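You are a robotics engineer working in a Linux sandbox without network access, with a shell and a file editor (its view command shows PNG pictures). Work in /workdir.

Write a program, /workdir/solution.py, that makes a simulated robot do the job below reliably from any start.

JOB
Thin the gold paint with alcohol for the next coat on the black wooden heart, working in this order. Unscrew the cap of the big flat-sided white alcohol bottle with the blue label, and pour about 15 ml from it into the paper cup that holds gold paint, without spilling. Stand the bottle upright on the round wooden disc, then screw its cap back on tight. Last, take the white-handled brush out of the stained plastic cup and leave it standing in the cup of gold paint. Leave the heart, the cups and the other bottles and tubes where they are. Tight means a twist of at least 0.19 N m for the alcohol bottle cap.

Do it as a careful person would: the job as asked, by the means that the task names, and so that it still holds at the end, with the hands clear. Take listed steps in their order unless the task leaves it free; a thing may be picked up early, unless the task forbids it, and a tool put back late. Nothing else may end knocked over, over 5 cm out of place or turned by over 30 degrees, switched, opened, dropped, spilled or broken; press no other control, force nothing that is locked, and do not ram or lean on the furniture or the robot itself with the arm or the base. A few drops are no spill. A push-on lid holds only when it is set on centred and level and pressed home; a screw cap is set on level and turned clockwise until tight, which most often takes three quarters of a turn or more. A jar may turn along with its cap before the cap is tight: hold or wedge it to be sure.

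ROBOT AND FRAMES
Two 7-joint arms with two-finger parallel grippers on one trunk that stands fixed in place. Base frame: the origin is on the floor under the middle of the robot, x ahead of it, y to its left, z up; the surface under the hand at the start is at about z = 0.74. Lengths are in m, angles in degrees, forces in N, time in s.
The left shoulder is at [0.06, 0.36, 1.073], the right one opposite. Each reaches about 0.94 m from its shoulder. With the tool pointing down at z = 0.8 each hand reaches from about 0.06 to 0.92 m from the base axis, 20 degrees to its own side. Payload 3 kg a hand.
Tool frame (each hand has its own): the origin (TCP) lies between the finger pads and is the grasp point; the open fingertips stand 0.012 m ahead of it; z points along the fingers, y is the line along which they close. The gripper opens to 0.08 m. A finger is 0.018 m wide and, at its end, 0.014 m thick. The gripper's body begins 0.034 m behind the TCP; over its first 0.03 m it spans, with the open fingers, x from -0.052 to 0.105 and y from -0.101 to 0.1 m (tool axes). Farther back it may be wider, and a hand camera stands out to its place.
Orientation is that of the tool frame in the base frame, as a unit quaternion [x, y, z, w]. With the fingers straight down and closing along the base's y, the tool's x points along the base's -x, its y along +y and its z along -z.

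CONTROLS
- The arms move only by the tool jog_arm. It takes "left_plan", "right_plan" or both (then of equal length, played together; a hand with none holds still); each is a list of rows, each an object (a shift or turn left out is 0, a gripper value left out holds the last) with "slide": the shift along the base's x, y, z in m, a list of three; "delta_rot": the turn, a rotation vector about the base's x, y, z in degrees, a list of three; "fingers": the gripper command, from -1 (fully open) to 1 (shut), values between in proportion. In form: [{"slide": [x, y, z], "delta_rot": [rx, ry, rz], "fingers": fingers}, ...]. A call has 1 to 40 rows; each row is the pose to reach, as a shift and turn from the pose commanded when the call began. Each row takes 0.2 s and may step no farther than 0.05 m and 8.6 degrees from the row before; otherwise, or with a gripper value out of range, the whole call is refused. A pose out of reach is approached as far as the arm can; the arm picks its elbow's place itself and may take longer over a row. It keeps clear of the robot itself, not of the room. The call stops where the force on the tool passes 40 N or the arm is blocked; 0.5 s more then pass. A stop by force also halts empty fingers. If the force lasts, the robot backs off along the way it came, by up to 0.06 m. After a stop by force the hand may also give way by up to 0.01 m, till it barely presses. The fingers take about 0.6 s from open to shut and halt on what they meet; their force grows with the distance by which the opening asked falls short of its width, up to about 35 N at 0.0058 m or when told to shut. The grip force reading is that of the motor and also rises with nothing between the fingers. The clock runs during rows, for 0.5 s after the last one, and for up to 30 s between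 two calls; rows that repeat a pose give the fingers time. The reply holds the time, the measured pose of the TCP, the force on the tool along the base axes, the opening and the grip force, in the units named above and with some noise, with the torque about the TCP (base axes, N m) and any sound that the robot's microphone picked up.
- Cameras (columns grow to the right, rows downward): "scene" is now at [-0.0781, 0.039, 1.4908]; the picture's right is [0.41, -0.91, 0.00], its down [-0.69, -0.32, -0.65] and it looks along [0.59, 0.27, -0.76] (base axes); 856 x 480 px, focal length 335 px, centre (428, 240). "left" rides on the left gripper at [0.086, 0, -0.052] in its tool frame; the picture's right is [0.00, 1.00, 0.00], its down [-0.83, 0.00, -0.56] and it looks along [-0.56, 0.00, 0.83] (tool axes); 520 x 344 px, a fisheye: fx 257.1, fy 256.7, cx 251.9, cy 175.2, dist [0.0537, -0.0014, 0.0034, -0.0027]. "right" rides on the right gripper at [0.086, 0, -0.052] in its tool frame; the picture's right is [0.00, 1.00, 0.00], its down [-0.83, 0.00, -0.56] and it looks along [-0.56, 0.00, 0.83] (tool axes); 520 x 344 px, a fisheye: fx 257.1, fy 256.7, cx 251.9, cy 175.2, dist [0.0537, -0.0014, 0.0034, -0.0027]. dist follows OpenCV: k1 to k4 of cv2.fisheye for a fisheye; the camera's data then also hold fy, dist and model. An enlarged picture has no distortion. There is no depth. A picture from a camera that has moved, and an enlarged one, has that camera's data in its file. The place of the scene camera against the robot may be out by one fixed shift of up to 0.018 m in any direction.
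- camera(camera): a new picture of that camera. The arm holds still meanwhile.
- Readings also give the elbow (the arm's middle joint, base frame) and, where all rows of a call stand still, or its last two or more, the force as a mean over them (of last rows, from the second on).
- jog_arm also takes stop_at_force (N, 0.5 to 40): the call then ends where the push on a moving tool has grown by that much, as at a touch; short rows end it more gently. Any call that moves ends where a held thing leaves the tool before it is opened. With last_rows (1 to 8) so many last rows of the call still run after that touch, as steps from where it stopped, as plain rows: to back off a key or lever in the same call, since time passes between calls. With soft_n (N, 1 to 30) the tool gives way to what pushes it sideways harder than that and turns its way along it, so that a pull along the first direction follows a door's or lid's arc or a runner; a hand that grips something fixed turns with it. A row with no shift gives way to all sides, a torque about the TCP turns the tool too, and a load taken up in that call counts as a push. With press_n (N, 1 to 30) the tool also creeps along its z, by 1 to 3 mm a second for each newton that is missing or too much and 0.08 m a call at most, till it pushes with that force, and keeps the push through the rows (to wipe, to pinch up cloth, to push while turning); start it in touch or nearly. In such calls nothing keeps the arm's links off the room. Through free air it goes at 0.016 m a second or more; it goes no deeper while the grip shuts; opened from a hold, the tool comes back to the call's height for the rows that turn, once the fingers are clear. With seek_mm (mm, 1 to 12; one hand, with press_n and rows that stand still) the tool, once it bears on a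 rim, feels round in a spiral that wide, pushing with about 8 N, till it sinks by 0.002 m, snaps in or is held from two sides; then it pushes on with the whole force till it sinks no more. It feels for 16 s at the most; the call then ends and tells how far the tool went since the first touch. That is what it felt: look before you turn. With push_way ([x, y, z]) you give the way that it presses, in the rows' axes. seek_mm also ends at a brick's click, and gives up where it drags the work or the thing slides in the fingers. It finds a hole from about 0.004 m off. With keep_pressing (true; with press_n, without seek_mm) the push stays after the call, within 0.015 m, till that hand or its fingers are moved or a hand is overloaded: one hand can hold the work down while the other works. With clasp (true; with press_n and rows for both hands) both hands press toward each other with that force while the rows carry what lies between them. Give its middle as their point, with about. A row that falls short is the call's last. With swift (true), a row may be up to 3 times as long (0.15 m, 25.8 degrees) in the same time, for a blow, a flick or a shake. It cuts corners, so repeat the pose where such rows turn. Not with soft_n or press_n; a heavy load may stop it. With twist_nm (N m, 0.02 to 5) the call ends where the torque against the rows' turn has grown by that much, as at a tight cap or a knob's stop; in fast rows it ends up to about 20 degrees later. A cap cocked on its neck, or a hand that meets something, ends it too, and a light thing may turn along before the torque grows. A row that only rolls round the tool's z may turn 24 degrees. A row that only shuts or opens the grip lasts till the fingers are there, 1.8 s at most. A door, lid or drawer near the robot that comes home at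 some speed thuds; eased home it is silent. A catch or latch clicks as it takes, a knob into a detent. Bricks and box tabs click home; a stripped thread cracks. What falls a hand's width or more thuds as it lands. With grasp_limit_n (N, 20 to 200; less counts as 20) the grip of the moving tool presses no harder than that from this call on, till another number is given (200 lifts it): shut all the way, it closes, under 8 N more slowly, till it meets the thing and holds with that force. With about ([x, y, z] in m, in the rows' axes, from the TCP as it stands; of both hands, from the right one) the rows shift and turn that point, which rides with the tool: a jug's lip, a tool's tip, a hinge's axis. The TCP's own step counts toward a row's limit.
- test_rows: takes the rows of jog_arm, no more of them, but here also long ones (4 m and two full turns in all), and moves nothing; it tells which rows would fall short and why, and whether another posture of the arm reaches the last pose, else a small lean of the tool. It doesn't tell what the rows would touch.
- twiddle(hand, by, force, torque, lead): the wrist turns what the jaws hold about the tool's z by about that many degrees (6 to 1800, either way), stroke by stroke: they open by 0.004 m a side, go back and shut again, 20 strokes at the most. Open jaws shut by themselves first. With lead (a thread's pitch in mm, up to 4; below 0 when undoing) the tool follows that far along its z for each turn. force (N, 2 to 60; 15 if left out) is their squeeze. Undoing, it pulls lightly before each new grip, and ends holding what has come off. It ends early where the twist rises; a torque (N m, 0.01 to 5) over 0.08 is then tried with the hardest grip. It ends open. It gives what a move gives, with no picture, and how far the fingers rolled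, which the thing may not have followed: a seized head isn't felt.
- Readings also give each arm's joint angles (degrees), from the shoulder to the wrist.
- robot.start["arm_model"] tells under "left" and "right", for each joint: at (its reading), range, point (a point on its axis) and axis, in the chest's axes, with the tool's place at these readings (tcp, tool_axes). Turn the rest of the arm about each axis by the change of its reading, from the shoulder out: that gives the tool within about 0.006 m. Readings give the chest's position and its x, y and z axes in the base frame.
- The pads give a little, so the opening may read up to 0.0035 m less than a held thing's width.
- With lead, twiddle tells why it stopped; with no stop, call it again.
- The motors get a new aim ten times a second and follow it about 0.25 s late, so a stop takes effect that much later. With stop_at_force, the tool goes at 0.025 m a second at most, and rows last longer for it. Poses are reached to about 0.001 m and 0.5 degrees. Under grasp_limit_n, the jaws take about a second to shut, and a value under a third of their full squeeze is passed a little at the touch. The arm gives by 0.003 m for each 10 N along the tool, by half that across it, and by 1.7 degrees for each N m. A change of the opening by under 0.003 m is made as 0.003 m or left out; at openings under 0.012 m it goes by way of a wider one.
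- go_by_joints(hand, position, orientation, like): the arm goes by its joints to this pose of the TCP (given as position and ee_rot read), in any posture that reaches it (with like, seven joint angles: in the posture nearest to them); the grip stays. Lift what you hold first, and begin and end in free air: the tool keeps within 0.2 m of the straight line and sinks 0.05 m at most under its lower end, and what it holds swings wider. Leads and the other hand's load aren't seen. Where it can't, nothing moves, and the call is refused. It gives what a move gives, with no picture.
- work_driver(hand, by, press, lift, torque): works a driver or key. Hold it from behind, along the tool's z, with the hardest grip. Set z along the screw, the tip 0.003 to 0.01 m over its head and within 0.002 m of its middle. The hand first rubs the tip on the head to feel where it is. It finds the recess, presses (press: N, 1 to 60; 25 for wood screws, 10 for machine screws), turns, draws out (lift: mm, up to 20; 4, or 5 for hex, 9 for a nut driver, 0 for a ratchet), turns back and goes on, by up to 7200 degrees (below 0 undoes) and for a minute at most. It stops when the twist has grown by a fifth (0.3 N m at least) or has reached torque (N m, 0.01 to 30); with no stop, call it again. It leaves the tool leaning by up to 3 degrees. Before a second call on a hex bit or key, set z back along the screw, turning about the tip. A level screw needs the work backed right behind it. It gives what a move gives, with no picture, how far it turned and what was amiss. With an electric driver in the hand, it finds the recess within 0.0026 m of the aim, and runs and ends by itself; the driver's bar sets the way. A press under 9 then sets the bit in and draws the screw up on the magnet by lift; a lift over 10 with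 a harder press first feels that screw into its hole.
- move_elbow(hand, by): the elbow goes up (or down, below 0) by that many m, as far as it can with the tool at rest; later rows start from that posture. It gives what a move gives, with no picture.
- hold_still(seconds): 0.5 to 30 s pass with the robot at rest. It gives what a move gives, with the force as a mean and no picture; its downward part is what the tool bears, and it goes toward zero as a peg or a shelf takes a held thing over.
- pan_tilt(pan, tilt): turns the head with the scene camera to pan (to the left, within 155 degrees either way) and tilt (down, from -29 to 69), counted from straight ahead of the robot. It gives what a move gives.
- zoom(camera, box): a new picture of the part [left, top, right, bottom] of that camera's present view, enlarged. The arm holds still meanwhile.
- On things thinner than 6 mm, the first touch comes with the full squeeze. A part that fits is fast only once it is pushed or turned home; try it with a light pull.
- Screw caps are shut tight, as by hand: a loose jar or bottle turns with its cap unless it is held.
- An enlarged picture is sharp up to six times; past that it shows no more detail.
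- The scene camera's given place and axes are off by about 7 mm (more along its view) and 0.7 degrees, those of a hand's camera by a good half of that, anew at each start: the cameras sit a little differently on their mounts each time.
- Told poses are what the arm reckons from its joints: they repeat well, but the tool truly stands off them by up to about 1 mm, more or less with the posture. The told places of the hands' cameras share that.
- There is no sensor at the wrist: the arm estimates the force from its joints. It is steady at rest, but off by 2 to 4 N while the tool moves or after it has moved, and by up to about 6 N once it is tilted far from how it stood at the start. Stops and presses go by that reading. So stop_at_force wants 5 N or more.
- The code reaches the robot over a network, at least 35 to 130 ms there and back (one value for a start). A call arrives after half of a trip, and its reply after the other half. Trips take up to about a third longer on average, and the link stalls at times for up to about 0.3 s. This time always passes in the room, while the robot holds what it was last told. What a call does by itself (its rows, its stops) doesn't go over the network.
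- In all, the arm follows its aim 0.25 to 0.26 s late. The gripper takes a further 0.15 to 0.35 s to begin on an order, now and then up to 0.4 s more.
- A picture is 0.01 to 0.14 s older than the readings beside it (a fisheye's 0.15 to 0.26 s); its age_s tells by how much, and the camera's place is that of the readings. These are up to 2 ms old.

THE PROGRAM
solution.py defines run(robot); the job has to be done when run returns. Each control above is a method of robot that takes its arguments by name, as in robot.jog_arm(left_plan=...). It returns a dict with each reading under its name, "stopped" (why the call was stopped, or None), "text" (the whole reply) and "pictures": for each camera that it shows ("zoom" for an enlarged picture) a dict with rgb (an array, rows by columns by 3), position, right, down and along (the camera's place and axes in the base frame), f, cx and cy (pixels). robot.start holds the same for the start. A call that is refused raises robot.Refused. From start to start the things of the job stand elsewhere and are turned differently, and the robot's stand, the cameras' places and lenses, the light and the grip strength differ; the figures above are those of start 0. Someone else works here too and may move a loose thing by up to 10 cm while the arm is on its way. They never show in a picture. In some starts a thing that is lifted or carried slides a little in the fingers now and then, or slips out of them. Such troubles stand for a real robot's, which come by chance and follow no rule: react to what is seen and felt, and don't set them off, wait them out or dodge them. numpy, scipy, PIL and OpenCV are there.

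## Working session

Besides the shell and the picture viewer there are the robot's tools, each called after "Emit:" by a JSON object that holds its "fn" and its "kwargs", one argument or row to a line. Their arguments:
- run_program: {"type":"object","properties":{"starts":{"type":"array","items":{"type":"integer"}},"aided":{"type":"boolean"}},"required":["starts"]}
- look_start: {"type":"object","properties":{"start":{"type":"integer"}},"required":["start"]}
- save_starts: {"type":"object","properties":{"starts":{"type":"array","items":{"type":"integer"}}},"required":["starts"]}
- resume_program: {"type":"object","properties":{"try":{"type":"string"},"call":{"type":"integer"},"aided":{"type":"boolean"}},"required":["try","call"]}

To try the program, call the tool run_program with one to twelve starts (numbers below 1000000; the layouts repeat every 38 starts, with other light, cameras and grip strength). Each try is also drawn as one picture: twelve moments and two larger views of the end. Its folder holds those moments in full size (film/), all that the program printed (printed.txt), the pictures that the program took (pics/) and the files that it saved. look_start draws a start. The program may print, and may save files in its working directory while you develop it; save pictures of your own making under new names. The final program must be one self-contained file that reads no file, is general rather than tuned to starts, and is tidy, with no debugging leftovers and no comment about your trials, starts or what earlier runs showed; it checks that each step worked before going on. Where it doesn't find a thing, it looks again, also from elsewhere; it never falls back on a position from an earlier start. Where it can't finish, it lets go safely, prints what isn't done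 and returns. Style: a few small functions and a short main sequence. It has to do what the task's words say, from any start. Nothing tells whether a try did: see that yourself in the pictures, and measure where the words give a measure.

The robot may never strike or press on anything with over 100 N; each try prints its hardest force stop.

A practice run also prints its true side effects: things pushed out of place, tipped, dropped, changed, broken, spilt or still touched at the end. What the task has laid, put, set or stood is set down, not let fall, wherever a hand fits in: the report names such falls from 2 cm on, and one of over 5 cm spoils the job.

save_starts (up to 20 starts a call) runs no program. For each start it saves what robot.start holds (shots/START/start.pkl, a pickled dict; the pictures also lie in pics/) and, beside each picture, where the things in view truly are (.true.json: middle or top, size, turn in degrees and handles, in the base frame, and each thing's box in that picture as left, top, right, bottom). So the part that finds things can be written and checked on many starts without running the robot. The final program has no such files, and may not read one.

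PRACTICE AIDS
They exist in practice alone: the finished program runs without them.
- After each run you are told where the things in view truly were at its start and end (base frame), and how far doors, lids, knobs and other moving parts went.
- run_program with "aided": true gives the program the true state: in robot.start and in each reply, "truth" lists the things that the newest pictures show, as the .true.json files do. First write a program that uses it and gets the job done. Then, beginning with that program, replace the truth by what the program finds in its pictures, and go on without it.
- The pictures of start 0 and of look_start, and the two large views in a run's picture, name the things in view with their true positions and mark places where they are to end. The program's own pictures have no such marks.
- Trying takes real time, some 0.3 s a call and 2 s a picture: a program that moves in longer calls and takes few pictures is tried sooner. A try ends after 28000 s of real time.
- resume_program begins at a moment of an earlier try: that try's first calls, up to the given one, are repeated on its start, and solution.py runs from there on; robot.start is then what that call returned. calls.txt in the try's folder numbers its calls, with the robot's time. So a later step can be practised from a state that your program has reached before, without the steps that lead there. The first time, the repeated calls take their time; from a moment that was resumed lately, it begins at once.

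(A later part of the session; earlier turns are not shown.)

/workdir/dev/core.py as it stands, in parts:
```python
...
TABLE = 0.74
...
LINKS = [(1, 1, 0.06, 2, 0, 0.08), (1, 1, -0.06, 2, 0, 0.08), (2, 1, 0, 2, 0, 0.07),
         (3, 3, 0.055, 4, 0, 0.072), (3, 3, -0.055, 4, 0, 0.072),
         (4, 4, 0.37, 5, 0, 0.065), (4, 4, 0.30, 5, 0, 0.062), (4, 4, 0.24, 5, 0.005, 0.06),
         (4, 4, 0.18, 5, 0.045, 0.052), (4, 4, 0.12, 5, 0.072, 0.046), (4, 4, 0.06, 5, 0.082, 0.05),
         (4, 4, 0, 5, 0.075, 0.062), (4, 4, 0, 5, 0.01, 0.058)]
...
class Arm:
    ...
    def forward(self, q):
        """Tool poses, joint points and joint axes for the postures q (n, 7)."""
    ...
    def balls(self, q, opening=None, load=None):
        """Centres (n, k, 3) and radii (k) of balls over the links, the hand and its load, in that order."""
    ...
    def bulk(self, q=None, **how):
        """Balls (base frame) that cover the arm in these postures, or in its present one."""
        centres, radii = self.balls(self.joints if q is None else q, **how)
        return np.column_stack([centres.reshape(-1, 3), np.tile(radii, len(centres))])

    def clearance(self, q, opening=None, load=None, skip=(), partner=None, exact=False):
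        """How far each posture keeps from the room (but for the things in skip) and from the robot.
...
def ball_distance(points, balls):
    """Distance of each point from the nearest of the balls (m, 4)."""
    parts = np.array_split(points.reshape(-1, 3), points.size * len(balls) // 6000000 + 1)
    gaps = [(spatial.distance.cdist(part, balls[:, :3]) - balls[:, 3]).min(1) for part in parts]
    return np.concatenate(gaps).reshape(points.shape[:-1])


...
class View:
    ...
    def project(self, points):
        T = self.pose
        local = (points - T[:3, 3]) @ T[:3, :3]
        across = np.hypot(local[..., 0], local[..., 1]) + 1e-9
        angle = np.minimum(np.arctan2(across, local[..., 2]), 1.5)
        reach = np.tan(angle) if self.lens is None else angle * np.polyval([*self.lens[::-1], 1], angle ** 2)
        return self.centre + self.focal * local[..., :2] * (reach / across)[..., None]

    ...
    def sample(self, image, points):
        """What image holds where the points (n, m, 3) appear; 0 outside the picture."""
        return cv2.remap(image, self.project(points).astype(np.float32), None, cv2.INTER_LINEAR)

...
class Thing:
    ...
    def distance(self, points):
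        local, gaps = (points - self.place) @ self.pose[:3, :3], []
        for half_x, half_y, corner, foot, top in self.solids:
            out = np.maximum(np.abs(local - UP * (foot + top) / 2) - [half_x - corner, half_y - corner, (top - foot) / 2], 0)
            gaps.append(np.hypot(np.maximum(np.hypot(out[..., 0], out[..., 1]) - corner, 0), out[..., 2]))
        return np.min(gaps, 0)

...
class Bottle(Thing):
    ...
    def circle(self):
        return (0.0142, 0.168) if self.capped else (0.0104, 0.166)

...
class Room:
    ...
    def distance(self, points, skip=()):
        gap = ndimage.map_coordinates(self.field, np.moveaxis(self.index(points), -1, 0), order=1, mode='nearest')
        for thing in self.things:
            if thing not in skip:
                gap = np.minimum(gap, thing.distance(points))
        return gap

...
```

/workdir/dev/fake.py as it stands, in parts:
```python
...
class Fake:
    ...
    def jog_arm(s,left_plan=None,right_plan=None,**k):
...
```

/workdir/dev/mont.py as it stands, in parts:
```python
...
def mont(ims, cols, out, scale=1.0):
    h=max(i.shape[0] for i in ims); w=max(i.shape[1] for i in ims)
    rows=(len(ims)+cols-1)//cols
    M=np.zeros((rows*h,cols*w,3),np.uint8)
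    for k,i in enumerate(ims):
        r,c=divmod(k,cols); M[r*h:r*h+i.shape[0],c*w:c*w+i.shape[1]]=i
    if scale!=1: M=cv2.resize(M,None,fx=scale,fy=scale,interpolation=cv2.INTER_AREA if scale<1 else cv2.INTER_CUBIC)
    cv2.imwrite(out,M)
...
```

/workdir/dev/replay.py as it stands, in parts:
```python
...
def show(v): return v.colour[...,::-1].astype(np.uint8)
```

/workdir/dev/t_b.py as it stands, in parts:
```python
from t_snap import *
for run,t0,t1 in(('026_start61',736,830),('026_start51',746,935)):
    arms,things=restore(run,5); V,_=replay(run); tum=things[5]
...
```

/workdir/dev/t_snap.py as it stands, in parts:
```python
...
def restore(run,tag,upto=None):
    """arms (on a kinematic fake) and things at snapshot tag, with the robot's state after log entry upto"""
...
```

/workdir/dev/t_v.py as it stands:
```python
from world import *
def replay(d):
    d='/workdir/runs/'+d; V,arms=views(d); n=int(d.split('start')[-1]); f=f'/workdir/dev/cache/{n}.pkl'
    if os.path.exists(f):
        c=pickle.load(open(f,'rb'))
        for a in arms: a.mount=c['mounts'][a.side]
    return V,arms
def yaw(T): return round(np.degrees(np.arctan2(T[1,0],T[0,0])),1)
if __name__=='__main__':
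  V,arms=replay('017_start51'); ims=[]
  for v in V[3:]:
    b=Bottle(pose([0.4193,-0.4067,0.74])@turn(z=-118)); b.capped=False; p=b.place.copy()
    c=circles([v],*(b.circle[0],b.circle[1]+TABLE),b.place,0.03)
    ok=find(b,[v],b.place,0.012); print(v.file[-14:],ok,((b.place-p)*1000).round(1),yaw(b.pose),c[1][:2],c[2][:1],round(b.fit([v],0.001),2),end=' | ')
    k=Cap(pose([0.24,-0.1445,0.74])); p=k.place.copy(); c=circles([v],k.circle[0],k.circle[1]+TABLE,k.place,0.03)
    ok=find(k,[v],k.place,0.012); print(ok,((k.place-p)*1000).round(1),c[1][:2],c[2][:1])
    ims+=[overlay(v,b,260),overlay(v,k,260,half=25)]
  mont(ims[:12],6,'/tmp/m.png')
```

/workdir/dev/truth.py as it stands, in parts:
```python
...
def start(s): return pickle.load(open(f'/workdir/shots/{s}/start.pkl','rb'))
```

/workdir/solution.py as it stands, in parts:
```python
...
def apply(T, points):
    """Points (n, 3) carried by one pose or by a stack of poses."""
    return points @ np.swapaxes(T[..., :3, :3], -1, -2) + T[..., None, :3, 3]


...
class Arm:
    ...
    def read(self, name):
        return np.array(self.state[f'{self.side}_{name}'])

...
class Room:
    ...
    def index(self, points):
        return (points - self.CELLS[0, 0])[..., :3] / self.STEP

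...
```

View /tmp/m.png

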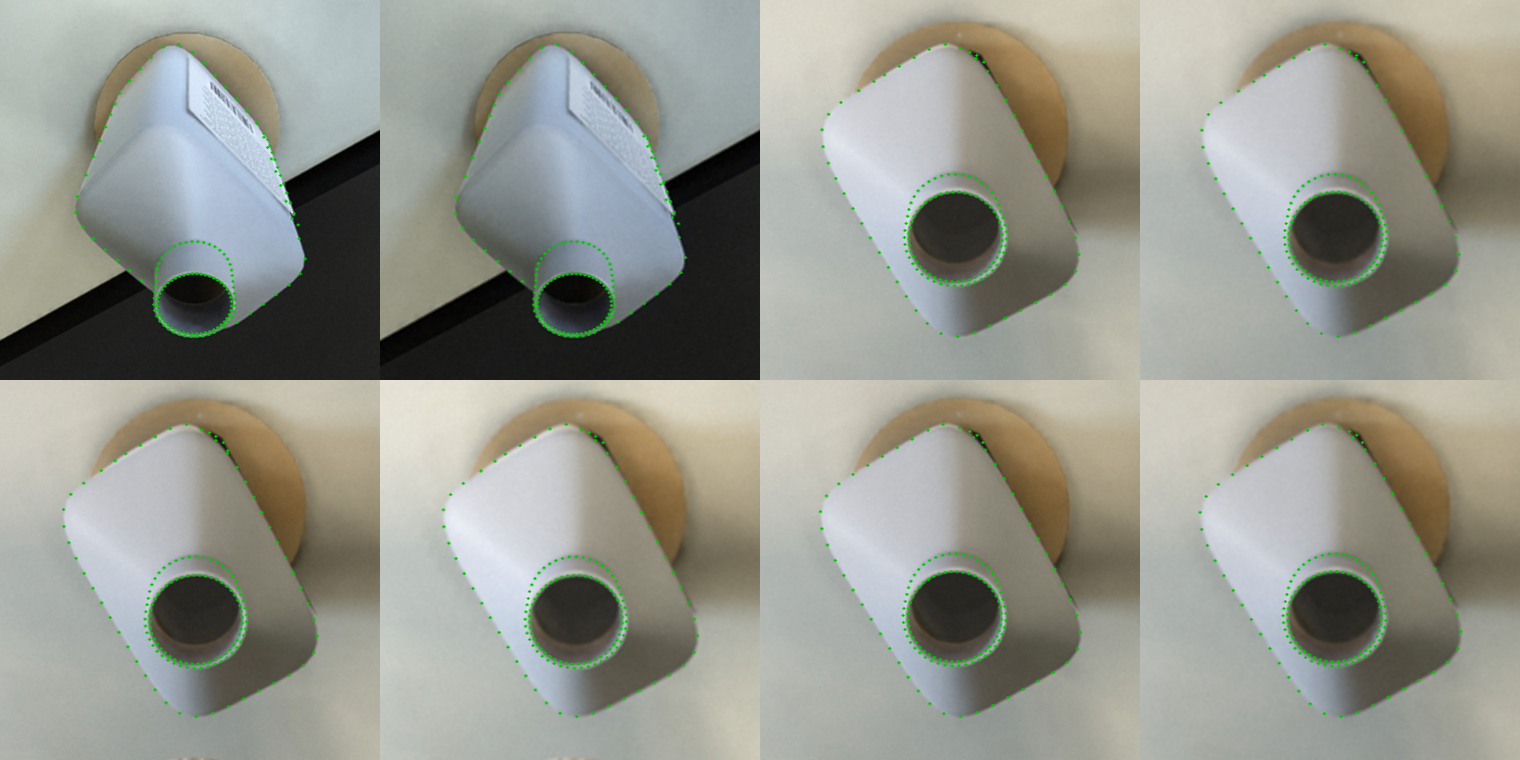

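```bash
cd /workdir; cat > dev/t_c.py <<'E'
from t_snap import *
arms,things=restore('026_start47',2,103); a=arms[1]; print(a.low,a.high,a.zero)
g=np.array([-73.7,-21.2,143.25,137.6,-139.9,32.5,-186.7])
for q in(a.joints,g):
    c,r=a.balls(q); c=c[0]; n=len(LINKS)
    D=spatial.distance.cdist(c[n:],c[:n])-r[n:,None]-r[:n]; print(np.round(D.min(0),3)); print(a.clearance(q),(c[:,2]-r-TABLE).min(), (ball_distance(c,a.other.bulk())-r).min(),(ball_distance(c[8:],a.column)-r[8:]).min())
L=[json.loads(l) for l in open(f'/workdir/runs/026_start47/log.jsonl')]
print(L[102]['tail'],L[102]['r']['stopped'],L[102]['r']['left_elbow'], L[102]['r'].keys())
import glob
Q=[]
for f in glob.glob('/workdir/runs/0[12]*/log.jsonl'):
    for l in open(f):
        r=json.loads(l)['r']
        for s in('left','right'):
            if s+'_joint angles' in r: Q.append(r[s+'_joint angles'])
Q=np.unique(np.array(Q),axis=0); print(Q.min(0),Q.max(0)); print(Q[(Q[:,5]<36)][::12]); print(Q[np.abs(Q[:,2])>120][::8])
E
/tmp/py t_c.py; ls runs/026_start47/film; grep -n "258\.\|257\.\|259\." runs/026_start47/calls.txt | cut -c1-300
```

```text
[-164.  -99. -164.    6. -164.    5. -209.] [164.  99. 164. 160. 164. 179. 119.] [  1.02 -13.35   0.15 138.71   0.02  54.74   1.2 ]
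[ 0.271  0.202  0.34   0.29   0.272  0.277  0.213  0.159  0.117  0.083  0.048  0.006 -0.017]
[0.0142] 0.06414728241033096 0.15230550176074617 0.040249531181584516
[ 0.26   0.208  0.338  0.289  0.271  0.277  0.213  0.158  0.117  0.083  0.048  0.006 -0.017]
[0.0249] 0.051017707455155326 0.15590296262754108 0.03493957152551559
, tilt: [30.6, 53.4]
stops so far: 1, the hardest at 44 N
stopped (left hand): the force on the tool passed its limit at 44 N (the readings are from after the stop); the commanded pose is now the measured one stopped (left hand): the force on the tool passed its limit at 44 N (the readings are from after the stop); the commanded pose is now the measured one [0.044, 0.1781, 1.344] dict_keys(['stopped', 'clock', 'left_position', 'left_ee_rot', 'left_wrist_force', 'left_ft_torque', 'left_opening', 'left_grip_force', 'left_joint angles', 'left_elbow', 'right_position', 'right_ee_rot', 'right_wrist_force', 'right_ft_torque', 'right_opening', 'right_grip_force', 'right_joint angles', 'right_elbow', 'chest position', 'chest axes', 'head pan, tilt', 'stops so far', 'stopped (left hand)', 'truth'])
[-127.   -83.4 -136.6   28.8 -147.4  -27.4 -190. ] [138.   89.  136.1 160.8 157.4 145.1  95.6]
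[[ -69.8   29.5    0.8  119.6   -0.9   30.7   36.7]
 [ -58.9  -41.   110.9  128.1  129.3   24.8  -98.1]
 [ -35.4   34.7   40.8  136.5  -56.    26.7  -37.2]
 [ -25.3   52.1   33.8   75.4  -27.5   26.3 -184.2]
 [ -18.5   19.5   32.3  143.2  152.3  -22.4   23.1]
 [ -10.    25.9    1.   110.5   46.    33.6 -120.6]
 [  -8.1   33.9    3.8  107.9   52.4   24.   -31.1]
 [  -5.8   44.3   59.8  103.6  -69.9   16.1   31.4]
 [  -4.9   66.1    2.3   52.9    0.4   21.1 -183.8]
 [  -1.2   12.5   32.4  138.8  130.5  -10.6   13.9]
 [   0.9   65.1   -7.4   62.2    6.9    1.1 -178.5]
 [   3.    65.9   27.3   48.6  -60.5   32.9 -131.7]
 [   4.4   42.    28.8   98.6   28.7   30.1   29.6]
 [   6.6   68.8   19.1   47.8  -55.8   28.  -130. ]
 [   9.9   63.9    1.2   55.4  -55.1   13.3 -118.1]
 [  11.9   63.6    1.2   55.4   -3.6   21.1 -176.9]
 [  12.3   65.2    0.5   54.7   -3.4   20.2 -176.3]
 [  12.5   58.9    0.2   57.    -2.4   24.1 -177.1]
 [  12.8   54.1   52.    95.1  -83.4   29.4 -126.1]
 [  13.2   53.6   51.5   95.   -82.7   29.2 -126.7]
 [  15.6   62.2    0.7   51.7  -29.5   25.3 -141.2]
 [  17.3   25.    32.   131.8  -28.3   30.   -74.9]
 [  19.4   17.     5.1  111.5   16.3   34.6 -155. ]
 [  20.6    7.3   25.9  137.7   -5.6   35.5 -154.6]
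 [  22.1   34.    11.4  104.3   11.8   20.1   45.5]
 [  22.3   64.2   28.7   56.8  102.     5.1   60.6]
 [  22.4   64.3   28.7   56.7  102.     5.1   60.6]
 [  24.     7.1   22.6  137.8   -4.6   35.4 -123.7]
 [  25.6   49.7   -2.4   80.8  -42.4   33.1 -153.8]
 [  27.5   10.9    0.4  128.4   14.1   18.1  -61.6]
 [  28.2   60.7  -26.1   56.7  -18.8   27.3 -118.4]
 [  30.1   39.4    1.8  113.5   -1.9   27.1  -71.6]
 [  31.    31.5    1.   115.7   -1.6   32.7   17.7]
 [  31.2   62.6    1.1   57.5   97.8   31.3   56.4]
 [  32.    65.2  -28.6   53.   -18.8   24.9 -121.4]
 [  33.6    1.9   16.9  142.5   -1.    35.4   36.2]
 [  34.5    2.1   15.9  142.3   -0.6   35.7   35.5]
 [  35.5   64.8  -56.7   52.6   43.7   30.3 -172.5]
 [  36.     0.6   12.8  144.1   -0.3   35.6  -17.9]
 [  36.9    0.9   12.8  143.7   -0.8   35.5   36.9]
 [  37.6    0.5   11.3  144.3   -0.3   35.3  -18.5]
 [  38.4    3.    19.3  142.1   -2.1   34.9    9.2]
 [  39.3    0.7   10.4  144.    -0.7   35.2   37. ]
 [  40.2   62.3  -34.1   73.6  -10.8   27.   -53.3]
 [  40.7   42.6   14.3   94.6  -33.5   10.5 -155. ]
 [  41.4    0.4    7.5  144.3   -0.5   35.3  -18.3]
 [  42.    42.1   12.8   95.   -31.8   10.1 -155.7]
 [  42.5    0.9    7.1  143.7   -0.1   35.6   -3.6]
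 [  43.7    0.5    5.1  144.2   -0.2   35.5  -18.6]
 [  44.7    0.8    5.   143.8   -0.2   35.4   36.3]
 [  45.9    0.6    2.9  144.     0.    35.6   21.2]
 [  47.1    0.4    2.4  143.8    0.3   35.8   35.7]
 [  48.9   60.5  -16.2   67.8   -0.1   -0.7 -105.2]
 [  49.4   29.8   -0.4  134.     1.5   16.4    2.4]
 [  54.3   15.7  -51.7  129.8  135.6   29.8 -136.3]
 [  58.    11.1    0.7  116.    -4.5   20.4  -67. ]
 [  59.1   43.3   10.8   81.1  -78.8   34.1  -84.3]
 [  60.7   48.8    8.6   79.3  -83.2   32.2  -78.9]
 [  66.5   34.5    0.   117.7  -81.4   27.1  -53.6]
 [  67.3   31.3  -36.    99.6  -12.5   17.5   43.7]
 [  69.1   30.   -11.4  117.5  146.4   32.1 -154.1]
 [  71.5   43.5  -17.8   88.7  -28.3   26.9 -110.5]
 [  72.6   40.3  -18.6   88.8  -26.4   29.9 -113.2]
 [  77.8   42.6  -43.3  104.6  -32.5   22.2   92.1]
 [ 120.1   38.9  -51.7  130.5 -146.1   24.4 -165.1]
 [ 121.1   39.9  -52.8  130.  -142.6   23.  -166.6]
 [ 138.    31.6  -64.7  141.2 -135.6   23.8 -174.2]]
[[-127.    47.5  121.4  104.6  -14.9  114.3    6. ]
 [-107.6   59.1  136.1  102.5  -26.7  125.4   34.4]
 [-104.1   52.5  133.4  106.9  -27.6  121.    39. ]
 [ -65.8  -22.3  133.4  137.7 -137.1   32.8 -180.3]
 [ -62.4  -48.3  120.2  135.9  146.6   63.3 -131.4]
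 [ -62.3  -48.3  120.1  135.9  146.7   63.4 -131.6]
 [ -62.2  -48.3  120.1  136.   146.9   63.3 -131.8]
 [  75.1   60.4 -136.5  130.4   37.4   99.1 -117.9]]
00_0s.png
01_52s.png
02_83s.png
03_112s.png
04_150s.png
05_191s.png
06_301s.png
07_373s.png
08_465s.png
09_577s.png
10_764s.png
11_910s.png
102:102 258.0 s go_by_joints
103:103 259.6 s hold_still
```

```bash
cd /workdir; cat > dev/t_c.py <<'E'
from t_v import *
ims=[]
for run in('026_start43','026_start47','026_start46','026_start51','026_start61','026_start55'):
    V,arms=replay(run); last=None
    for v in V:
        P=np.array([[[-0.1,0,z] for z in np.arange(0.74,1.55,0.05)]])
        n=(v.sample(v.clear,P)>0.5).sum()
        if v.lens is not None and n>=9 and (last is None or np.linalg.norm(v.eye-last)>0.1):
            last=v.eye; im=show(v)
            for x,col in((0,(0,0,255)),(-0.1,(0,255,0))):
                for p in v.project(np.array([[x,0,z] for z in np.arange(0.74,1.55,0.1)])): cv2.circle(im,tuple(p.astype(int)),2,col,-1)
            ims.append((n,im,v.file,v.eye))
ims=sorted(ims,key=lambda x:-x[0])[:6]; print([(i[0],i[2][-30:],i[3].round(2)) for i in ims]); mont([i[1] for i in ims],3,'/tmp/m.png')
E
/tmp/py t_c.py
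```

```text
[(np.int64(13), '026_start51/pics/317_right.png', array([ 0.45, -0.21,  0.87])), (np.int64(12), '026_start47/pics/184_right.png', array([ 0.48, -0.24,  0.85])), (np.int64(12), '026_start55/pics/165_right.png', array([ 0.7 , -0.04,  0.85])), (np.int64(11), '/026_start47/pics/354_left.png', array([0.33, 0.05, 0.87])), (np.int64(11), '/026_start61/pics/128_left.png', array([0.41, 0.08, 0.85])), (np.int64(10), '026_start43/pics/166_right.png', array([ 0.52, -0.33,  0.86]))]
```

View /tmp/m.png

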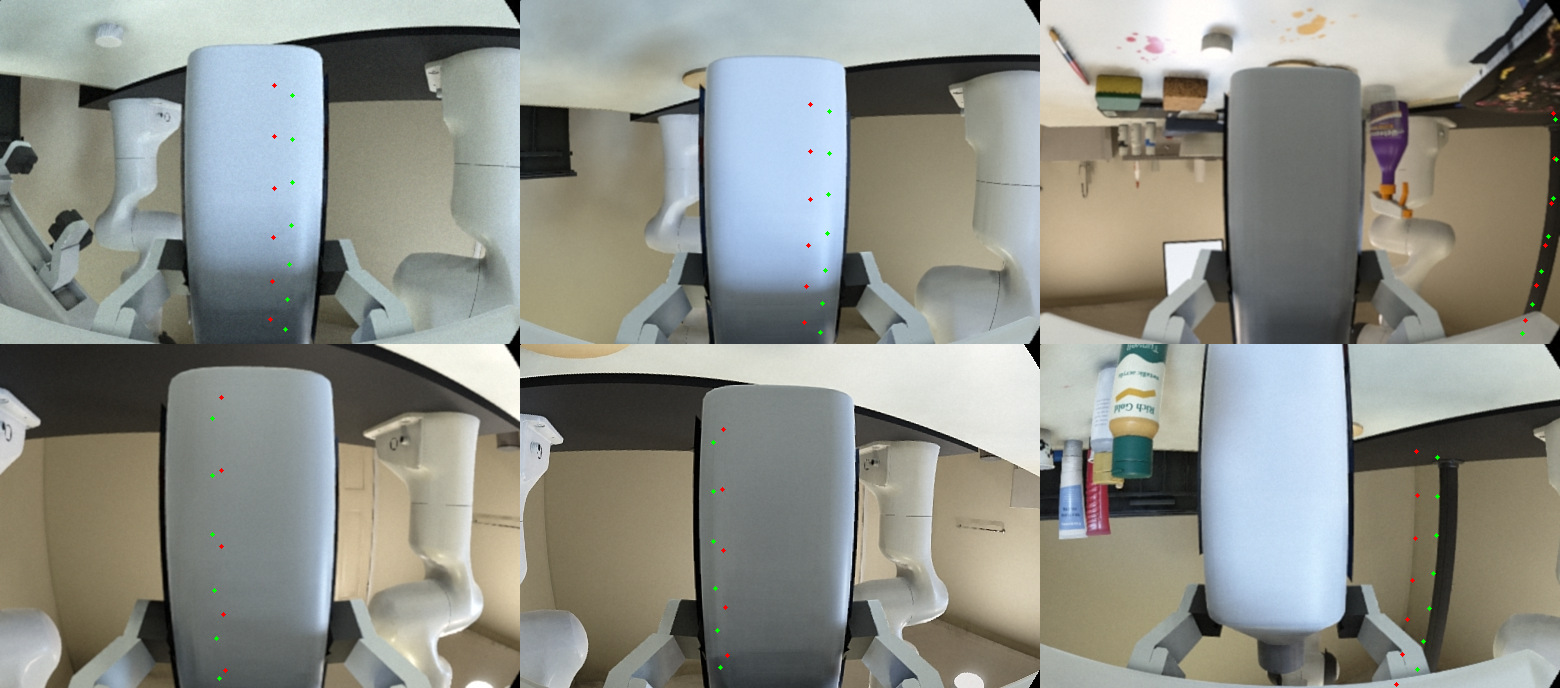

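```bash
cd /workdir; cat > dev/t_c.py <<'E'
from t_snap import *
arms,things=restore('026_start47',2,103); a=arms[1]
q0=np.array([-65.0,-27.2,116.6,138.7,-112.4,40.5,-159.4]); q1=a.joints
for s in np.arange(0,1.3,0.1):
    q=q0+s*(q1-q0); c,r=a.balls(q); c=c[0]; d=a.room.distance(c,things)-r
    print(round(s,1),a.forward(q)[0][0,:3,3],'bottle',round((things[0].distance(c)-r).min(),3),'map',round(d[2:].min(),3),d[2:].argmin()+2,'table',round((c[:,2]-r-TABLE).min(),3),'other',round((ball_distance(c,a.other.bulk())-r).min(),3),'column',round((ball_distance(c[8:],a.column)-r[8:]).min(),3))
L=[json.loads(l) for l in open(f'/workdir/runs/026_start47/log.jsonl')]
for i,e in enumerate(L[70:200]):
    for t in e['r'].get('truth') or []:
        if t['name']=='alcohol bottle': print(i+70,t['centre'],t['yaw'],t['tilt'],end='; ')
E
/tmp/py t_c.py; grep -l "passed its limit" runs/*/printed.txt; grep -h "passed its limit" runs/*/printed.txt | cut -c1-120
```

```text
0.0 [0.477  0.006  0.9287] bottle 0.076 map 0.074 3 table 0.112 other 0.204 column 0.126
0.1 [ 0.4642 -0.0087  0.922 ] bottle 0.065 map 0.074 3 table 0.104 other 0.204 column 0.116
0.2 [ 0.4506 -0.0228  0.9157] bottle 0.057 map 0.074 3 table 0.097 other 0.203 column 0.107
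0.3 [ 0.4364 -0.0364  0.9096] bottle 0.053 map 0.074 3 table 0.091 other 0.203 column 0.098
0.4 [ 0.4215 -0.0494  0.9039] bottle 0.039 map 0.074 3 table 0.085 other 0.202 column 0.089
0.5 [ 0.4061 -0.0618  0.8986] bottle 0.029 map 0.074 3 table 0.08 other 0.2 column 0.08
0.6 [ 0.3901 -0.0735  0.8936] bottle 0.027 map 0.065 35 table 0.076 other 0.188 column 0.072
0.7 [ 0.3737 -0.0845  0.8891] bottle 0.011 map 0.057 35 table 0.072 other 0.178 column 0.063
0.8 [ 0.3568 -0.0949  0.8849] bottle 0.002 map 0.053 35 table 0.069 other 0.168 column 0.055
0.9 [ 0.3396 -0.1045  0.881 ] bottle 0.009 map 0.051 35 table 0.066 other 0.16 column 0.048
1.0 [ 0.3221 -0.1134  0.8776] bottle 0.014 map 0.052 35 table 0.064 other 0.152 column 0.04
1.1 [ 0.3044 -0.1216  0.8746] bottle 0.03 map 0.055 35 table 0.063 other 0.147 column 0.033
1.2 [ 0.2864 -0.1291  0.872 ] bottle 0.034 map 0.061 35 table 0.062 other 0.143 column 0.026
70 [0.362, -0.173, 0.823] 140.0 0; 71 [0.362, -0.173, 0.823] 140.0 0; 72 [0.362, -0.173, 0.823] 140.0 0; 73 [0.362, -0.173, 0.823] 140.0 0; 74 [0.362, -0.173, 0.823] 140.0 0; 75 [0.362, -0.173, 0.823] 140.0 0; 76 [0.362, -0.173, 0.823] 140.0 0; 77 [0.362, -0.173, 0.823] 140.0 0; 78 [0.362, -0.173, 0.823] 140.0 0; 79 [0.362, -0.173, 0.823] 140.0 0; 80 [0.362, -0.173, 0.823] 140.0 0; 81 [0.362, -0.173, 0.823] 140.0 0; 82 [0.362, -0.173, 0.823] 140.0 0; 83 [0.362, -0.173, 0.823] 140.0 0; 84 [0.362, -0.173, 0.823] 140.0 0; 85 [0.362, -0.173, 0.823] 140.0 0; 86 [0.362, -0.173, 0.823] 140.0 0; 87 [0.362, -0.173, 0.823] 140.0 0; 88 [0.362, -0.173, 0.823] 140.0 0; 89 [0.362, -0.173, 0.823] 140.0 0; 90 [0.362, -0.173, 0.823] 140.0 0; 91 [0.362, -0.173, 0.823] 140.0 0; 92 [0.362, -0.173, 0.823] 140.0 0; 93 [0.362, -0.173, 0.823] 140.0 0; 94 [0.362, -0.173, 0.823] 140.0 0; 95 [0.362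, -0.173, 0.823] 140.0 0; 96 [0.362, -0.173, 0.823] 140.0 0; 97 [0.362, -0.173, 0.823] 140.0 0; 98 [0.362, -0.173, 0.823] 140.0 0; 99 [0.362, -0.173, 0.823] 140.0 0; 100 [0.362, -0.173, 0.823] 140.0 0; 101 [0.362, -0.173, 0.823] 140.0 0; 102 [0.379, -0.176, 0.824] 145.0 1; 103 [0.385, -0.175, 0.823] 144.0 0; 104 [0.385, -0.175, 0.823] 144.0 0; 105 [0.385, -0.175, 0.823] 144.0 0; 106 [0.385, -0.175, 0.823] 144.0 0; 107 [0.385, -0.175, 0.823] 144.0 0; 108 [0.385, -0.175, 0.823] 144.0 0; 109 [0.385, -0.175, 0.823] 144.0 0; 110 [0.385, -0.175, 0.823] 144.0 0; 111 [0.385, -0.175, 0.823] 144.0 0; 112 [0.385, -0.175, 0.823] 144.0 0; 113 [0.385, -0.175, 0.823] 144.0 0; 114 [0.385, -0.175, 0.823] 144.0 0; 115 [0.385, -0.175, 0.823] 144.0 0; 116 [0.385, -0.175, 0.823] 144.0 0; 117 [0.385, -0.175, 0.823] 144.0 0; 118 [0.385, -0.175, 0.823] 144.0 0; 119 [0.385, -0.175, 0.823] 144.0 0; 120 [0.385, -0.175, 0.823] 144.0 0; 121 [0.385, -0.175, 0.823] 144.0 0; 122 [0.385, -0.175, 0.823] 144.0 0; 123 [0.385, -0.175, 0.823] 144.0 0; 124 [0.385, -0.175, 0.823] 144.0 0; 125 [0.385, -0.175, 0.823] 144.0 0; 126 [0.385, -0.175, 0.823] 144.0 0; 127 [0.385, -0.175, 0.823] 144.0 0; 128 [0.385, -0.175, 0.823] 144.0 0; 129 [0.385, -0.175, 0.823] 144.0 0; 130 [0.385, -0.175, 0.823] 144.0 0; 131 [0.385, -0.175, 0.823] 144.0 0; 132 [0.385, -0.175, 0.823] 144.0 0; 133 [0.385, -0.175, 0.823] 144.0 0; 134 [0.385, -0.175, 0.823] 144.0 0; 135 [0.385, -0.175, 0.823] 144.0 0; 136 [0.385, -0.175, 0.823] 144.0 0; 137 [0.385, -0.175, 0.823] 144.0 0; 138 [0.385, -0.175, 0.823] 144.0 0; 139 [0.385, -0.175, 0.823] 144.0 0; 140 [0.385, -0.175, 0.823] 144.0 0; 141 [0.385, -0.175, 0.823] 144.0 0; 142 [0.385, -0.175, 0.823] 144.0 0; 143 [0.385, -0.175, 0.823] 144.0 0; 144 [0.385, -0.175, 0.823] 144.0 0; 145 [0.385, -0.175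, 0.823] 144.0 0; 146 [0.385, -0.175, 0.823] 144.0 0; 147 [0.385, -0.175, 0.823] 144.0 0; 148 [0.386, -0.174, 0.823] 144.0 0; 149 [0.386, -0.173, 0.838] 144.0 0; 150 [0.385, -0.175, 0.903] 144.0 0; 151 [0.385, -0.175, 0.903] 144.0 0; 152 [0.385, -0.175, 0.903] 144.0 0; 153 [0.385, -0.175, 0.903] 144.0 0; 154 [0.385, -0.175, 0.903] 144.0 0; 155 [0.385, -0.175, 0.903] 144.0 0; 156 [0.385, -0.175, 0.902] 144.0 0; 157 [0.385, -0.175, 0.903] 144.0 0; 158 [0.264, -0.139, 0.882] -160.0 0; 159 [0.264, -0.138, 0.862] -161.0 0; 160 [0.264, -0.137, 0.823] -161.0 0; 161 [0.264, -0.138, 0.823] -161.0 0; 162 [0.264, -0.138, 0.823] -161.0 0; 163 [0.264, -0.138, 0.823] -161.0 0; 164 [0.264, -0.138, 0.823] -161.0 0; 165 [0.264, -0.138, 0.823] -161.0 0; 166 [0.264, -0.138, 0.823] -161.0 0; 167 [0.264, -0.138, 0.823] -161.0 0; 168 [0.264, -0.138, 0.823] -161.0 0; 169 [0.264, -0.138, 0.823] -161.0 0; 170 [0.264, -0.138, 0.823] -161.0 0; 171 [0.264, -0.138, 0.823] -161.0 0; 172 [0.264, -0.138, 0.823] -161.0 0; 173 [0.264, -0.138, 0.823] -161.0 0; 174 [0.264, -0.138, 0.823] -161.0 0; 175 [0.264, -0.138, 0.823] -161.0 0; 176 [0.264, -0.138, 0.823] -161.0 0; 177 [0.264, -0.138, 0.823] -161.0 0; 178 [0.264, -0.138, 0.823] -161.0 0; 179 [0.264, -0.138, 0.823] -161.0 0; 180 [0.264, -0.138, 0.823] -161.0 0; 181 [0.264, -0.138, 0.823] -161.0 0; 182 [0.265, -0.138, 0.838] -161.0 0; 183 [0.264, -0.138, 0.903] -161.0 0; 184 [0.264, -0.138, 0.903] -161.0 0; 185 [0.264, -0.138, 0.903] -161.0 0; 186 [0.264, -0.138, 0.903] -161.0 0; 187 [0.264, -0.138, 0.903] -161.0 0; 188 [0.264, -0.138, 0.903] -161.0 0; 189 [0.264, -0.138, 0.903] -161.0 0; 190 [0.264, -0.138, 0.903] -161.0 0; 191 [0.312, -0.008, 0.956] -150.0 0; 192 [0.326, 0.068, 0.989] -135.0 0; 193 [0.376, 0.094, 0.992] -120.0 0; 194 [0.521, 0.136, 0.962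] -91.0 0; 195 [0.595, 0.163, 0.937] -77.0 0; 196 [0.595, 0.163, 0.938] -77.0 0; 197 [0.595, 0.163, 0.938] -77.0 0; 198 [0.595, 0.162, 0.938] -77.0 0; 199 [0.595, 0.162, 0.938] -77.0 0; runs/007_start13/printed.txt
runs/025_start51/printed.txt
runs/026_start47/printed.txt
  STOPPED jog_arm stopped in row 2 (right hand): the force on the tool passed its limit at 47 N (the readings are from a
  STOPPED jog_arm stopped in row 7 (right hand): the force on the tool passed its limit at 43 N (the readings are from a
stopped in row 7 (right hand): the force on the tool passed its limit at 43 N (the readings are from after the stop); th
  STOPPED jog_arm stopped in row 7 (right hand): the force on the tool passed its limit at 44 N (the readings are from a
stopped in row 7 (right hand): the force on the tool passed its limit at 44 N (the readings are from after the stop); th
  STOPPED jog_arm stopped in row 6 (right hand): the force on the tool passed its limit at 45 N (the readings are from a
stopped in row 6 (right hand): the force on the tool passed its limit at 45 N (the readings are from after the stop); th
  stopped: jog_arm stopped in row 3 (right hand): the force on the tool passed its limit at 48 N (the readings are from 
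[1 t=8] [2 t=226]   stopped: go_by_joints stopped (left hand): the force on the tool passed its limit at 44 N (the readi
< pour take_up take approach travel head_for follow t=258> Trouble: the left arm was stopped on its way: stopped (left h
```

```bash
cd /workdir; cat > dev/t_c.py <<'E'
import json,numpy as np
for n,s in((55,'right'),(47,'left'),(46,'right'),(51,'right'),(61,'left')):
    L=[json.loads(l) for l in open(f'/workdir/runs/026_start{n}/log.jsonl')]
    idx=[i for i,e in enumerate(L) if e['name']=='hold_still' and e['args']['seconds']==5]
    print(n,[(i,L[i]['r']['clock'],len(L[i-1]['args'].get(s+'_plan',[]))) for i in idx[-7:]],open(f'/workdir/runs/026_start{n}/calls.txt').read().split('\n')[idx[-1]-1])
E
/tmp/py t_c.py
cat > dev/x_true.py <<'E'
import json,glob,numpy as np
from scipy.spatial.transform import Rotation
ENDS={}
def run(robot):
    for f in glob.glob('/workdir/runs/026_*/log.jsonl'):
        L=[json.loads(l) for l in open(f)]
        for i,e in enumerate(L):
            if e['r'].get('clock')==robot.start['clock'] and e['r'].get('left_position')==robot.start['left_position']: log,at=L,i
    fives=[i for i,e in enumerate(log) if e['name']=='hold_still' and e['args']['seconds']==5]
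    side='left' if 'left_plan' in log[fives[-1]-1]['args'] else 'right'
    end=fives[-1] if at in fives else fives[-2]
    z=Rotation.from_quat(robot.start[side+'_ee_rot']).as_matrix()[:,0]; b=-z*[1,1,0]; b/=np.linalg.norm(b)
    s=np.array([0,0,0.06]); robot.jog_arm(**{side+'_plan':[{'slide':(s*k/4).tolist()} for k in range(1,5)]})
    s=-0.07*b; robot.jog_arm(**{side+'_plan':[{'slide':(s*k/8).tolist()} for k in range(1,9)]}); robot.hold_still(seconds=5)
    n=0
    for e in log[at+1:end+1]:
        if e['name']=='jog_arm': robot.jog_arm(**e['args']); robot.hold_still(seconds=9); n+=1
    print('portions',n,'to',log[end]['r']['clock'])
E
cp dev/x_true.py solution.py
```

```text
55 [(216, 428.7, 12), (222, 438.9, 10), (228, 450.0, 12), (236, 463.7, 12), (244, 477.3, 12), (252, 490.3, 11), (260, 503.5, 11)] 260 503.5 s hold_still
47 [(254, 530.9, 12), (260, 541.9, 12), (266, 552.9, 12), (272, 563.4, 12), (278, 574.1, 12), (286, 587.2, 11), (294, 601.3, 12)] 294 601.3 s hold_still
46 [(247, 525.0, 12), (253, 535.6, 12), (259, 546.1, 12), (265, 557.0, 12), (273, 570.2, 12), (281, 583.4, 12), (289, 596.4, 11)] 289 596.4 s hold_still
51 [(217, 442.2, 12), (223, 452.9, 12), (229, 463.6, 12), (235, 474.4, 12), (241, 485.4, 12), (249, 499.1, 11), (257, 512.9, 11)] 257 512.9 s hold_still
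61 [(185, 390.6, 12), (191, 401.5, 12), (197, 412.5, 12), (203, 423.4, 12), (209, 434.4, 12), (217, 447.9, 11), (225, 461.4, 11)] 225 461.4 s hold_still
```

Emit:
{"fn": "resume_program", "kwargs": {
  "try": "026_start55",
  "call": 222
}}

```text
start 55: the program crashed; ended at 439 s after 0 calls; force stops 0; side effects: alcohol bottle tipped; alcohol bottle is still touched; picture: runs/027_start55/film.png
truly, at the start (base frame, m): alcohol bottle middle [0.237, -0.344, 0.823], turned 101.0 degrees; gold paint cup middle [0.49, -0.324, 0.768], turned 2.0 degrees; round blank middle [0.91, -0.36, 0.743], turned 123.0 degrees; art brush middle [0.428, -0.483, 0.814], turned -1.0 degrees; texture paste tube middle [0.571, -0.539, 0.837], turned -11.0 degrees; alcohol bottle cap middle [0.237, -0.344, 0.902], turned 101.0 degrees; painted heart middle [0.503, -0.093, 0.795], turned 90.0 degrees; silver stir stick middle [0.518, -0.454, 0.791], turned -93.0 degrees; portion cup middle [0.436, -0.028, 0.766], turned -37.0 degrees; stained cup middle [0.428, -0.457, 0.771], turned 159.0 degrees; red paint tube middle [0.627, -0.51, 0.83], turned -7.0 degrees; alcohol sprayer trigger middle [0.285, 0.244, 0.92], turned to -0.0 degrees (shut 0.0, open 20.0); silver paint cup middle [0.536, -0.455, 0.768], turned 166.0 degrees; portion cup middle [0.445, -0.188, 0.766], turned -28.0 degrees; portion cup middle [0.556, -0.179, 0.766], turned -19.0 degrees; tube cap middle [0.57, -0.539, 0.754], turned -11.0 degrees
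truly, at the end (base frame, m): alcohol bottle middle [0.557, -0.379, 0.851], turned -158.0 degrees; gold paint cup middle [0.49, -0.324, 0.768], turned 2.0 degrees; round blank middle [0.91, -0.36, 0.743], turned 123.0 degrees; art brush middle [0.428, -0.483, 0.814], turned -1.0 degrees; silver stir stick middle [0.518, -0.454, 0.791], turned -93.0 degrees; red stir stick middle [0.673, -0.395, 0.791], turned 160.0 degrees; silver paint cup middle [0.536, -0.455, 0.768], turned 166.0 degrees; red paint cup middle [0.665, -0.411, 0.768], turned 174.0 degrees; red paint tube middle [0.627, -0.51, 0.83], turned -7.0 degrees; texture paste tube middle [0.571, -0.539, 0.837], turned -11.0 degrees; pearl paint flip lid middle [0.693, -0.252, 0.836], turned to -0.0 degrees (shut 0.0, open 150.0); pearl paint cap middle [0.693, -0.252, 0.824], turned 175.0 degrees; tube cap middle [0.627, -0.51, 0.751], turned -7.0 degrees; pearl paint bottle middle [0.693, -0.252, 0.784], turned 175.0 degrees; stained cup middle [0.428, -0.457, 0.771], turned 159.0 degrees; tube cap middle [0.57, -0.539, 0.754], turned -11.0 degrees
truly, parts that move: alcohol sprayer trigger turns from 0 (shut) to 20 (open) degrees: -0 at the start, -0 to -0 on the way, -0 at the end; gold paint flip lid turns from 0 (shut) to 150 (open) degrees: -0 at the start, -0 to -0 on the way, -0 at the end; pearl paint flip lid turns from 0 (shut) to 150 (open) degrees: -0 at the start, -0 to -0 on the way, -0 at the end; medium pump slides from 0 (shut) to 13 (open) mm: -0 at the start, -0 to -0 on the way, -0 at the end; heat tool switch turns from 9 (shut) to -9 (open) degrees: 9 at the start, 9 to 9 on the way, 9 at the end; box lid turns from 0 (shut) to 170 (open) degrees: -0 at the start, -0 to -0 on the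 way, -0 at the end; spinner platter turns from 0 (shut) to 360 (open) degrees: 0 at the start, 0 to 0 on the way, 0 at the end
Traceback (most recent call last):
  File "solution.py", line 9, in run
    fives=[i for i,e in enumerate(log) if e['name']=='hold_still' and e['args']['seconds']==5]
                                  ^^^
UnboundLocalError: cannot access local variable 'log' where it is not associated with a value
```

```bash
cd /workdir; python3 - <<'E'
s=open('dev/x_true.py').read()
a=s.index("    for f in glob"); b=s.index("    fives=")
s=s[:a]+"""    best=[]
    for f in glob.glob('/workdir/runs/026_*/log.jsonl'):
        L=[json.loads(l) for l in open(f)]
        for i,e in enumerate(L):
            if 'clock' in e['r']: best.append((abs(e['r']['clock']-robot.start['clock'])/100+sum(np.abs(np.subtract(e['r'][k],robot.start[k])).sum() for k in('left_position','right_position')),i,f))
    d,at,f=min(best); log=[json.loads(l) for l in open(f)]; print(d,at,f,robot.start['clock'],log[at]['r']['clock'])
"""+s[b:]
open('dev/x_true.py','w').write(s)
E
cp dev/x_true.py solution.py
```

```text
(no output)
```

Emit:
{"fn": "resume_program", "kwargs": {
  "try": "026_start55",
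  "call": 222
}}

```text
start 55: the program ran to its end; ended at 511 s after 13 calls; force stops 0; side effects: alcohol bottle tipped; spilled 17 ml or g; alcohol bottle is still touched; something was spilt; picture: runs/028_start55/film.png
truly, at the start (base frame, m): alcohol bottle middle [0.237, -0.344, 0.823], turned 101.0 degrees; gold paint cup middle [0.49, -0.324, 0.768], turned 2.0 degrees; round blank middle [0.91, -0.36, 0.743], turned 123.0 degrees; art brush middle [0.428, -0.483, 0.814], turned -1.0 degrees; texture paste tube middle [0.571, -0.539, 0.837], turned -11.0 degrees; alcohol bottle cap middle [0.237, -0.344, 0.902], turned 101.0 degrees; painted heart middle [0.503, -0.093, 0.795], turned 90.0 degrees; silver stir stick middle [0.518, -0.454, 0.791], turned -93.0 degrees; portion cup middle [0.436, -0.028, 0.766], turned -37.0 degrees; stained cup middle [0.428, -0.457, 0.771], turned 159.0 degrees; red paint tube middle [0.627, -0.51, 0.83], turned -7.0 degrees; alcohol sprayer trigger middle [0.285, 0.244, 0.92], turned to -0.0 degrees (shut 0.0, open 20.0); silver paint cup middle [0.536, -0.455, 0.768], turned 166.0 degrees; portion cup middle [0.445, -0.188, 0.766], turned -28.0 degrees; portion cup middle [0.556, -0.179, 0.766], turned -19.0 degrees; tube cap middle [0.57, -0.539, 0.754], turned -11.0 degrees
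truly, at the end (base frame, m): alcohol bottle middle [0.624, -0.407, 0.901], turned -149.0 degrees; gold paint cup middle [0.49, -0.324, 0.768], turned 2.0 degrees; round blank middle [0.91, -0.36, 0.743], turned 123.0 degrees; art brush middle [0.428, -0.483, 0.814], turned -1.0 degrees; red stir stick middle [0.673, -0.395, 0.791], turned 160.0 degrees; red paint tube middle [0.627, -0.51, 0.83], turned -7.0 degrees; red paint cup middle [0.665, -0.411, 0.768], turned 174.0 degrees; texture paste tube middle [0.571, -0.539, 0.837], turned -11.0 degrees; pearl paint flip lid middle [0.693, -0.252, 0.836], turned to -0.0 degrees (shut 0.0, open 150.0); silver stir stick middle [0.518, -0.454, 0.791], turned -93.0 degrees; pearl paint cap middle [0.693, -0.252, 0.824], turned 175.0 degrees; silver paint cup middle [0.536, -0.455, 0.768], turned 166.0 degrees; tube cap middle [0.627, -0.51, 0.751], turned -7.0 degrees; painted heart middle [0.503, -0.093, 0.795], turned 90.0 degrees; pearl paint bottle middle [0.693, -0.252, 0.784], turned 175.0 degrees; tube cap middle [0.57, -0.539, 0.754], turned -11.0 degrees
truly, parts that move: alcohol sprayer trigger turns from 0 (shut) to 20 (open) degrees: -0 at the start, -0 to -0 on the way, -0 at the end; pearl paint flip lid turns from 0 (shut) to 150 (open) degrees: -0 at the start, -0 to -0 on the way, -0 at the end
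0.0005999999999999617 222 /workdir/runs/026_start55/log.jsonl 438.9 438.9
portions 5 to 503.5
```

```bash
cd /workdir; python3 - <<'E'
s=open('dev/x_true.py').read()
s=s.replace("robot.jog_arm(**e['args']); robot.hold_still(seconds=9); n+=1","r=robot.jog_arm(**e['args']); robot.hold_still(seconds=5); n+=1; print(round(np.degrees(np.arccos(np.dot(*[Rotation.from_quat(x[side+'_ee_rot']).inv().apply([0,0,1]) for x in(r,e['r'])]).clip(-1,1))),2),end=' ')")
open('dev/x_true.py','w').write(s)
E
cp dev/x_true.py solution.py
```

```text
(no output)
```

Emit:
{"fn": "resume_program", "kwargs": {
  "try": "026_start47",
  "call": 266
}}

```text
start 47: the program ran to its end; ended at 597 s after 11 calls; force stops 1, the hardest at 44 N; side effects: alcohol bottle tipped; spilled 20 ml or g; alcohol bottle is still touched; something was spilt; picture: runs/029_start47/film.png
truly, at the start (base frame, m): alcohol bottle middle [0.933, 0.157, 0.823], turned -65.0 degrees; gold paint cup middle [0.664, 0.104, 0.768], turned -8.0 degrees; round blank middle [0.236, 0.026, 0.743], turned -77.0 degrees; art brush middle [0.822, 0.233, 0.814], turned 179.0 degrees; gold paint flip lid middle [0.532, -0.054, 0.836], turned to -0.0 degrees (shut 0.0, open 150.0); red paint tube middle [0.624, 0.26, 0.83], turned 173.0 degrees; gold paint cap middle [0.532, -0.054, 0.824], turned -1.0 degrees; texture paste tube middle [0.68, 0.289, 0.837], turned 169.0 degrees; pearl paint flip lid middle [0.557, 0.002, 0.836], turned to -0.0 degrees (shut 0.0, open 150.0); pearl paint cap middle [0.557, 0.002, 0.824], turned -5.0 degrees; gold paint bottle middle [0.532, -0.054, 0.784], turned -1.0 degrees; tube cap middle [0.624, 0.26, 0.751], turned 173.0 degrees; red stir stick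 middle [0.577, 0.146, 0.791], turned -20.0 degrees; pearl paint bottle middle [0.557, 0.002, 0.784], turned -5.0 degrees; tube cap middle [0.68, 0.289, 0.754], turned 169.0 degrees; red paint cup middle [0.586, 0.161, 0.768], turned -6.0 degrees
truly, at the end (base frame, m): alcohol bottle middle [0.559, 0.22, 0.923], turned -113.0 degrees; gold paint cup middle [0.664, 0.104, 0.768], turned -8.0 degrees; round blank middle [0.236, 0.026, 0.743], turned -77.0 degrees; art brush middle [0.822, 0.233, 0.814], turned 179.0 degrees; red paint tube middle [0.624, 0.26, 0.83], turned 173.0 degrees; texture paste tube middle [0.68, 0.289, 0.837], turned 169.0 degrees; red stir stick middle [0.577, 0.146, 0.791], turned -20.0 degrees; portion cup middle [0.694, -0.071, 0.766], turned 161.0 degrees; pearl paint flip lid middle [0.557, 0.002, 0.836], turned to -0.0 degrees (shut 0.0, open 150.0); red paint cup middle [0.586, 0.161, 0.768], turned -6.0 degrees; pearl paint cap middle [0.557, 0.002, 0.824], turned -5.0 degrees; tube cap middle [0.624, 0.26, 0.751], turned 173.0 degrees; portion cup middle [0.805, -0.062, 0.766], turned 152.0 degrees; painted heart middle [0.747, -0.157, 0.795], turned -90.0 degrees; gold paint flip lid middle [0.532, -0.054, 0.836], turned to -0.0 degrees (shut 0.0, open 150.0); gold paint cap middle [0.532, -0.054, 0.824], turned -1.0 degrees
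truly, parts that move: gold paint flip lid turns from 0 (shut) to 150 (open) degrees: -0 at the start, -0 to -0 on the way, -0 at the end; pearl paint flip lid turns from 0 (shut) to 150 (open) degrees: -0 at the start, -0 to -0 on the way, -0 at the end; box lid turns from 0 (shut) to 170 (open) degrees: -0 at the start, -0 to -0 on the way, -0 at the end
0.0004999999999999727 266 /workdir/runs/026_start47/log.jsonl 552.9 552.9
0.0 0.28 0.17 0.23 portions 4 to 601.3
```

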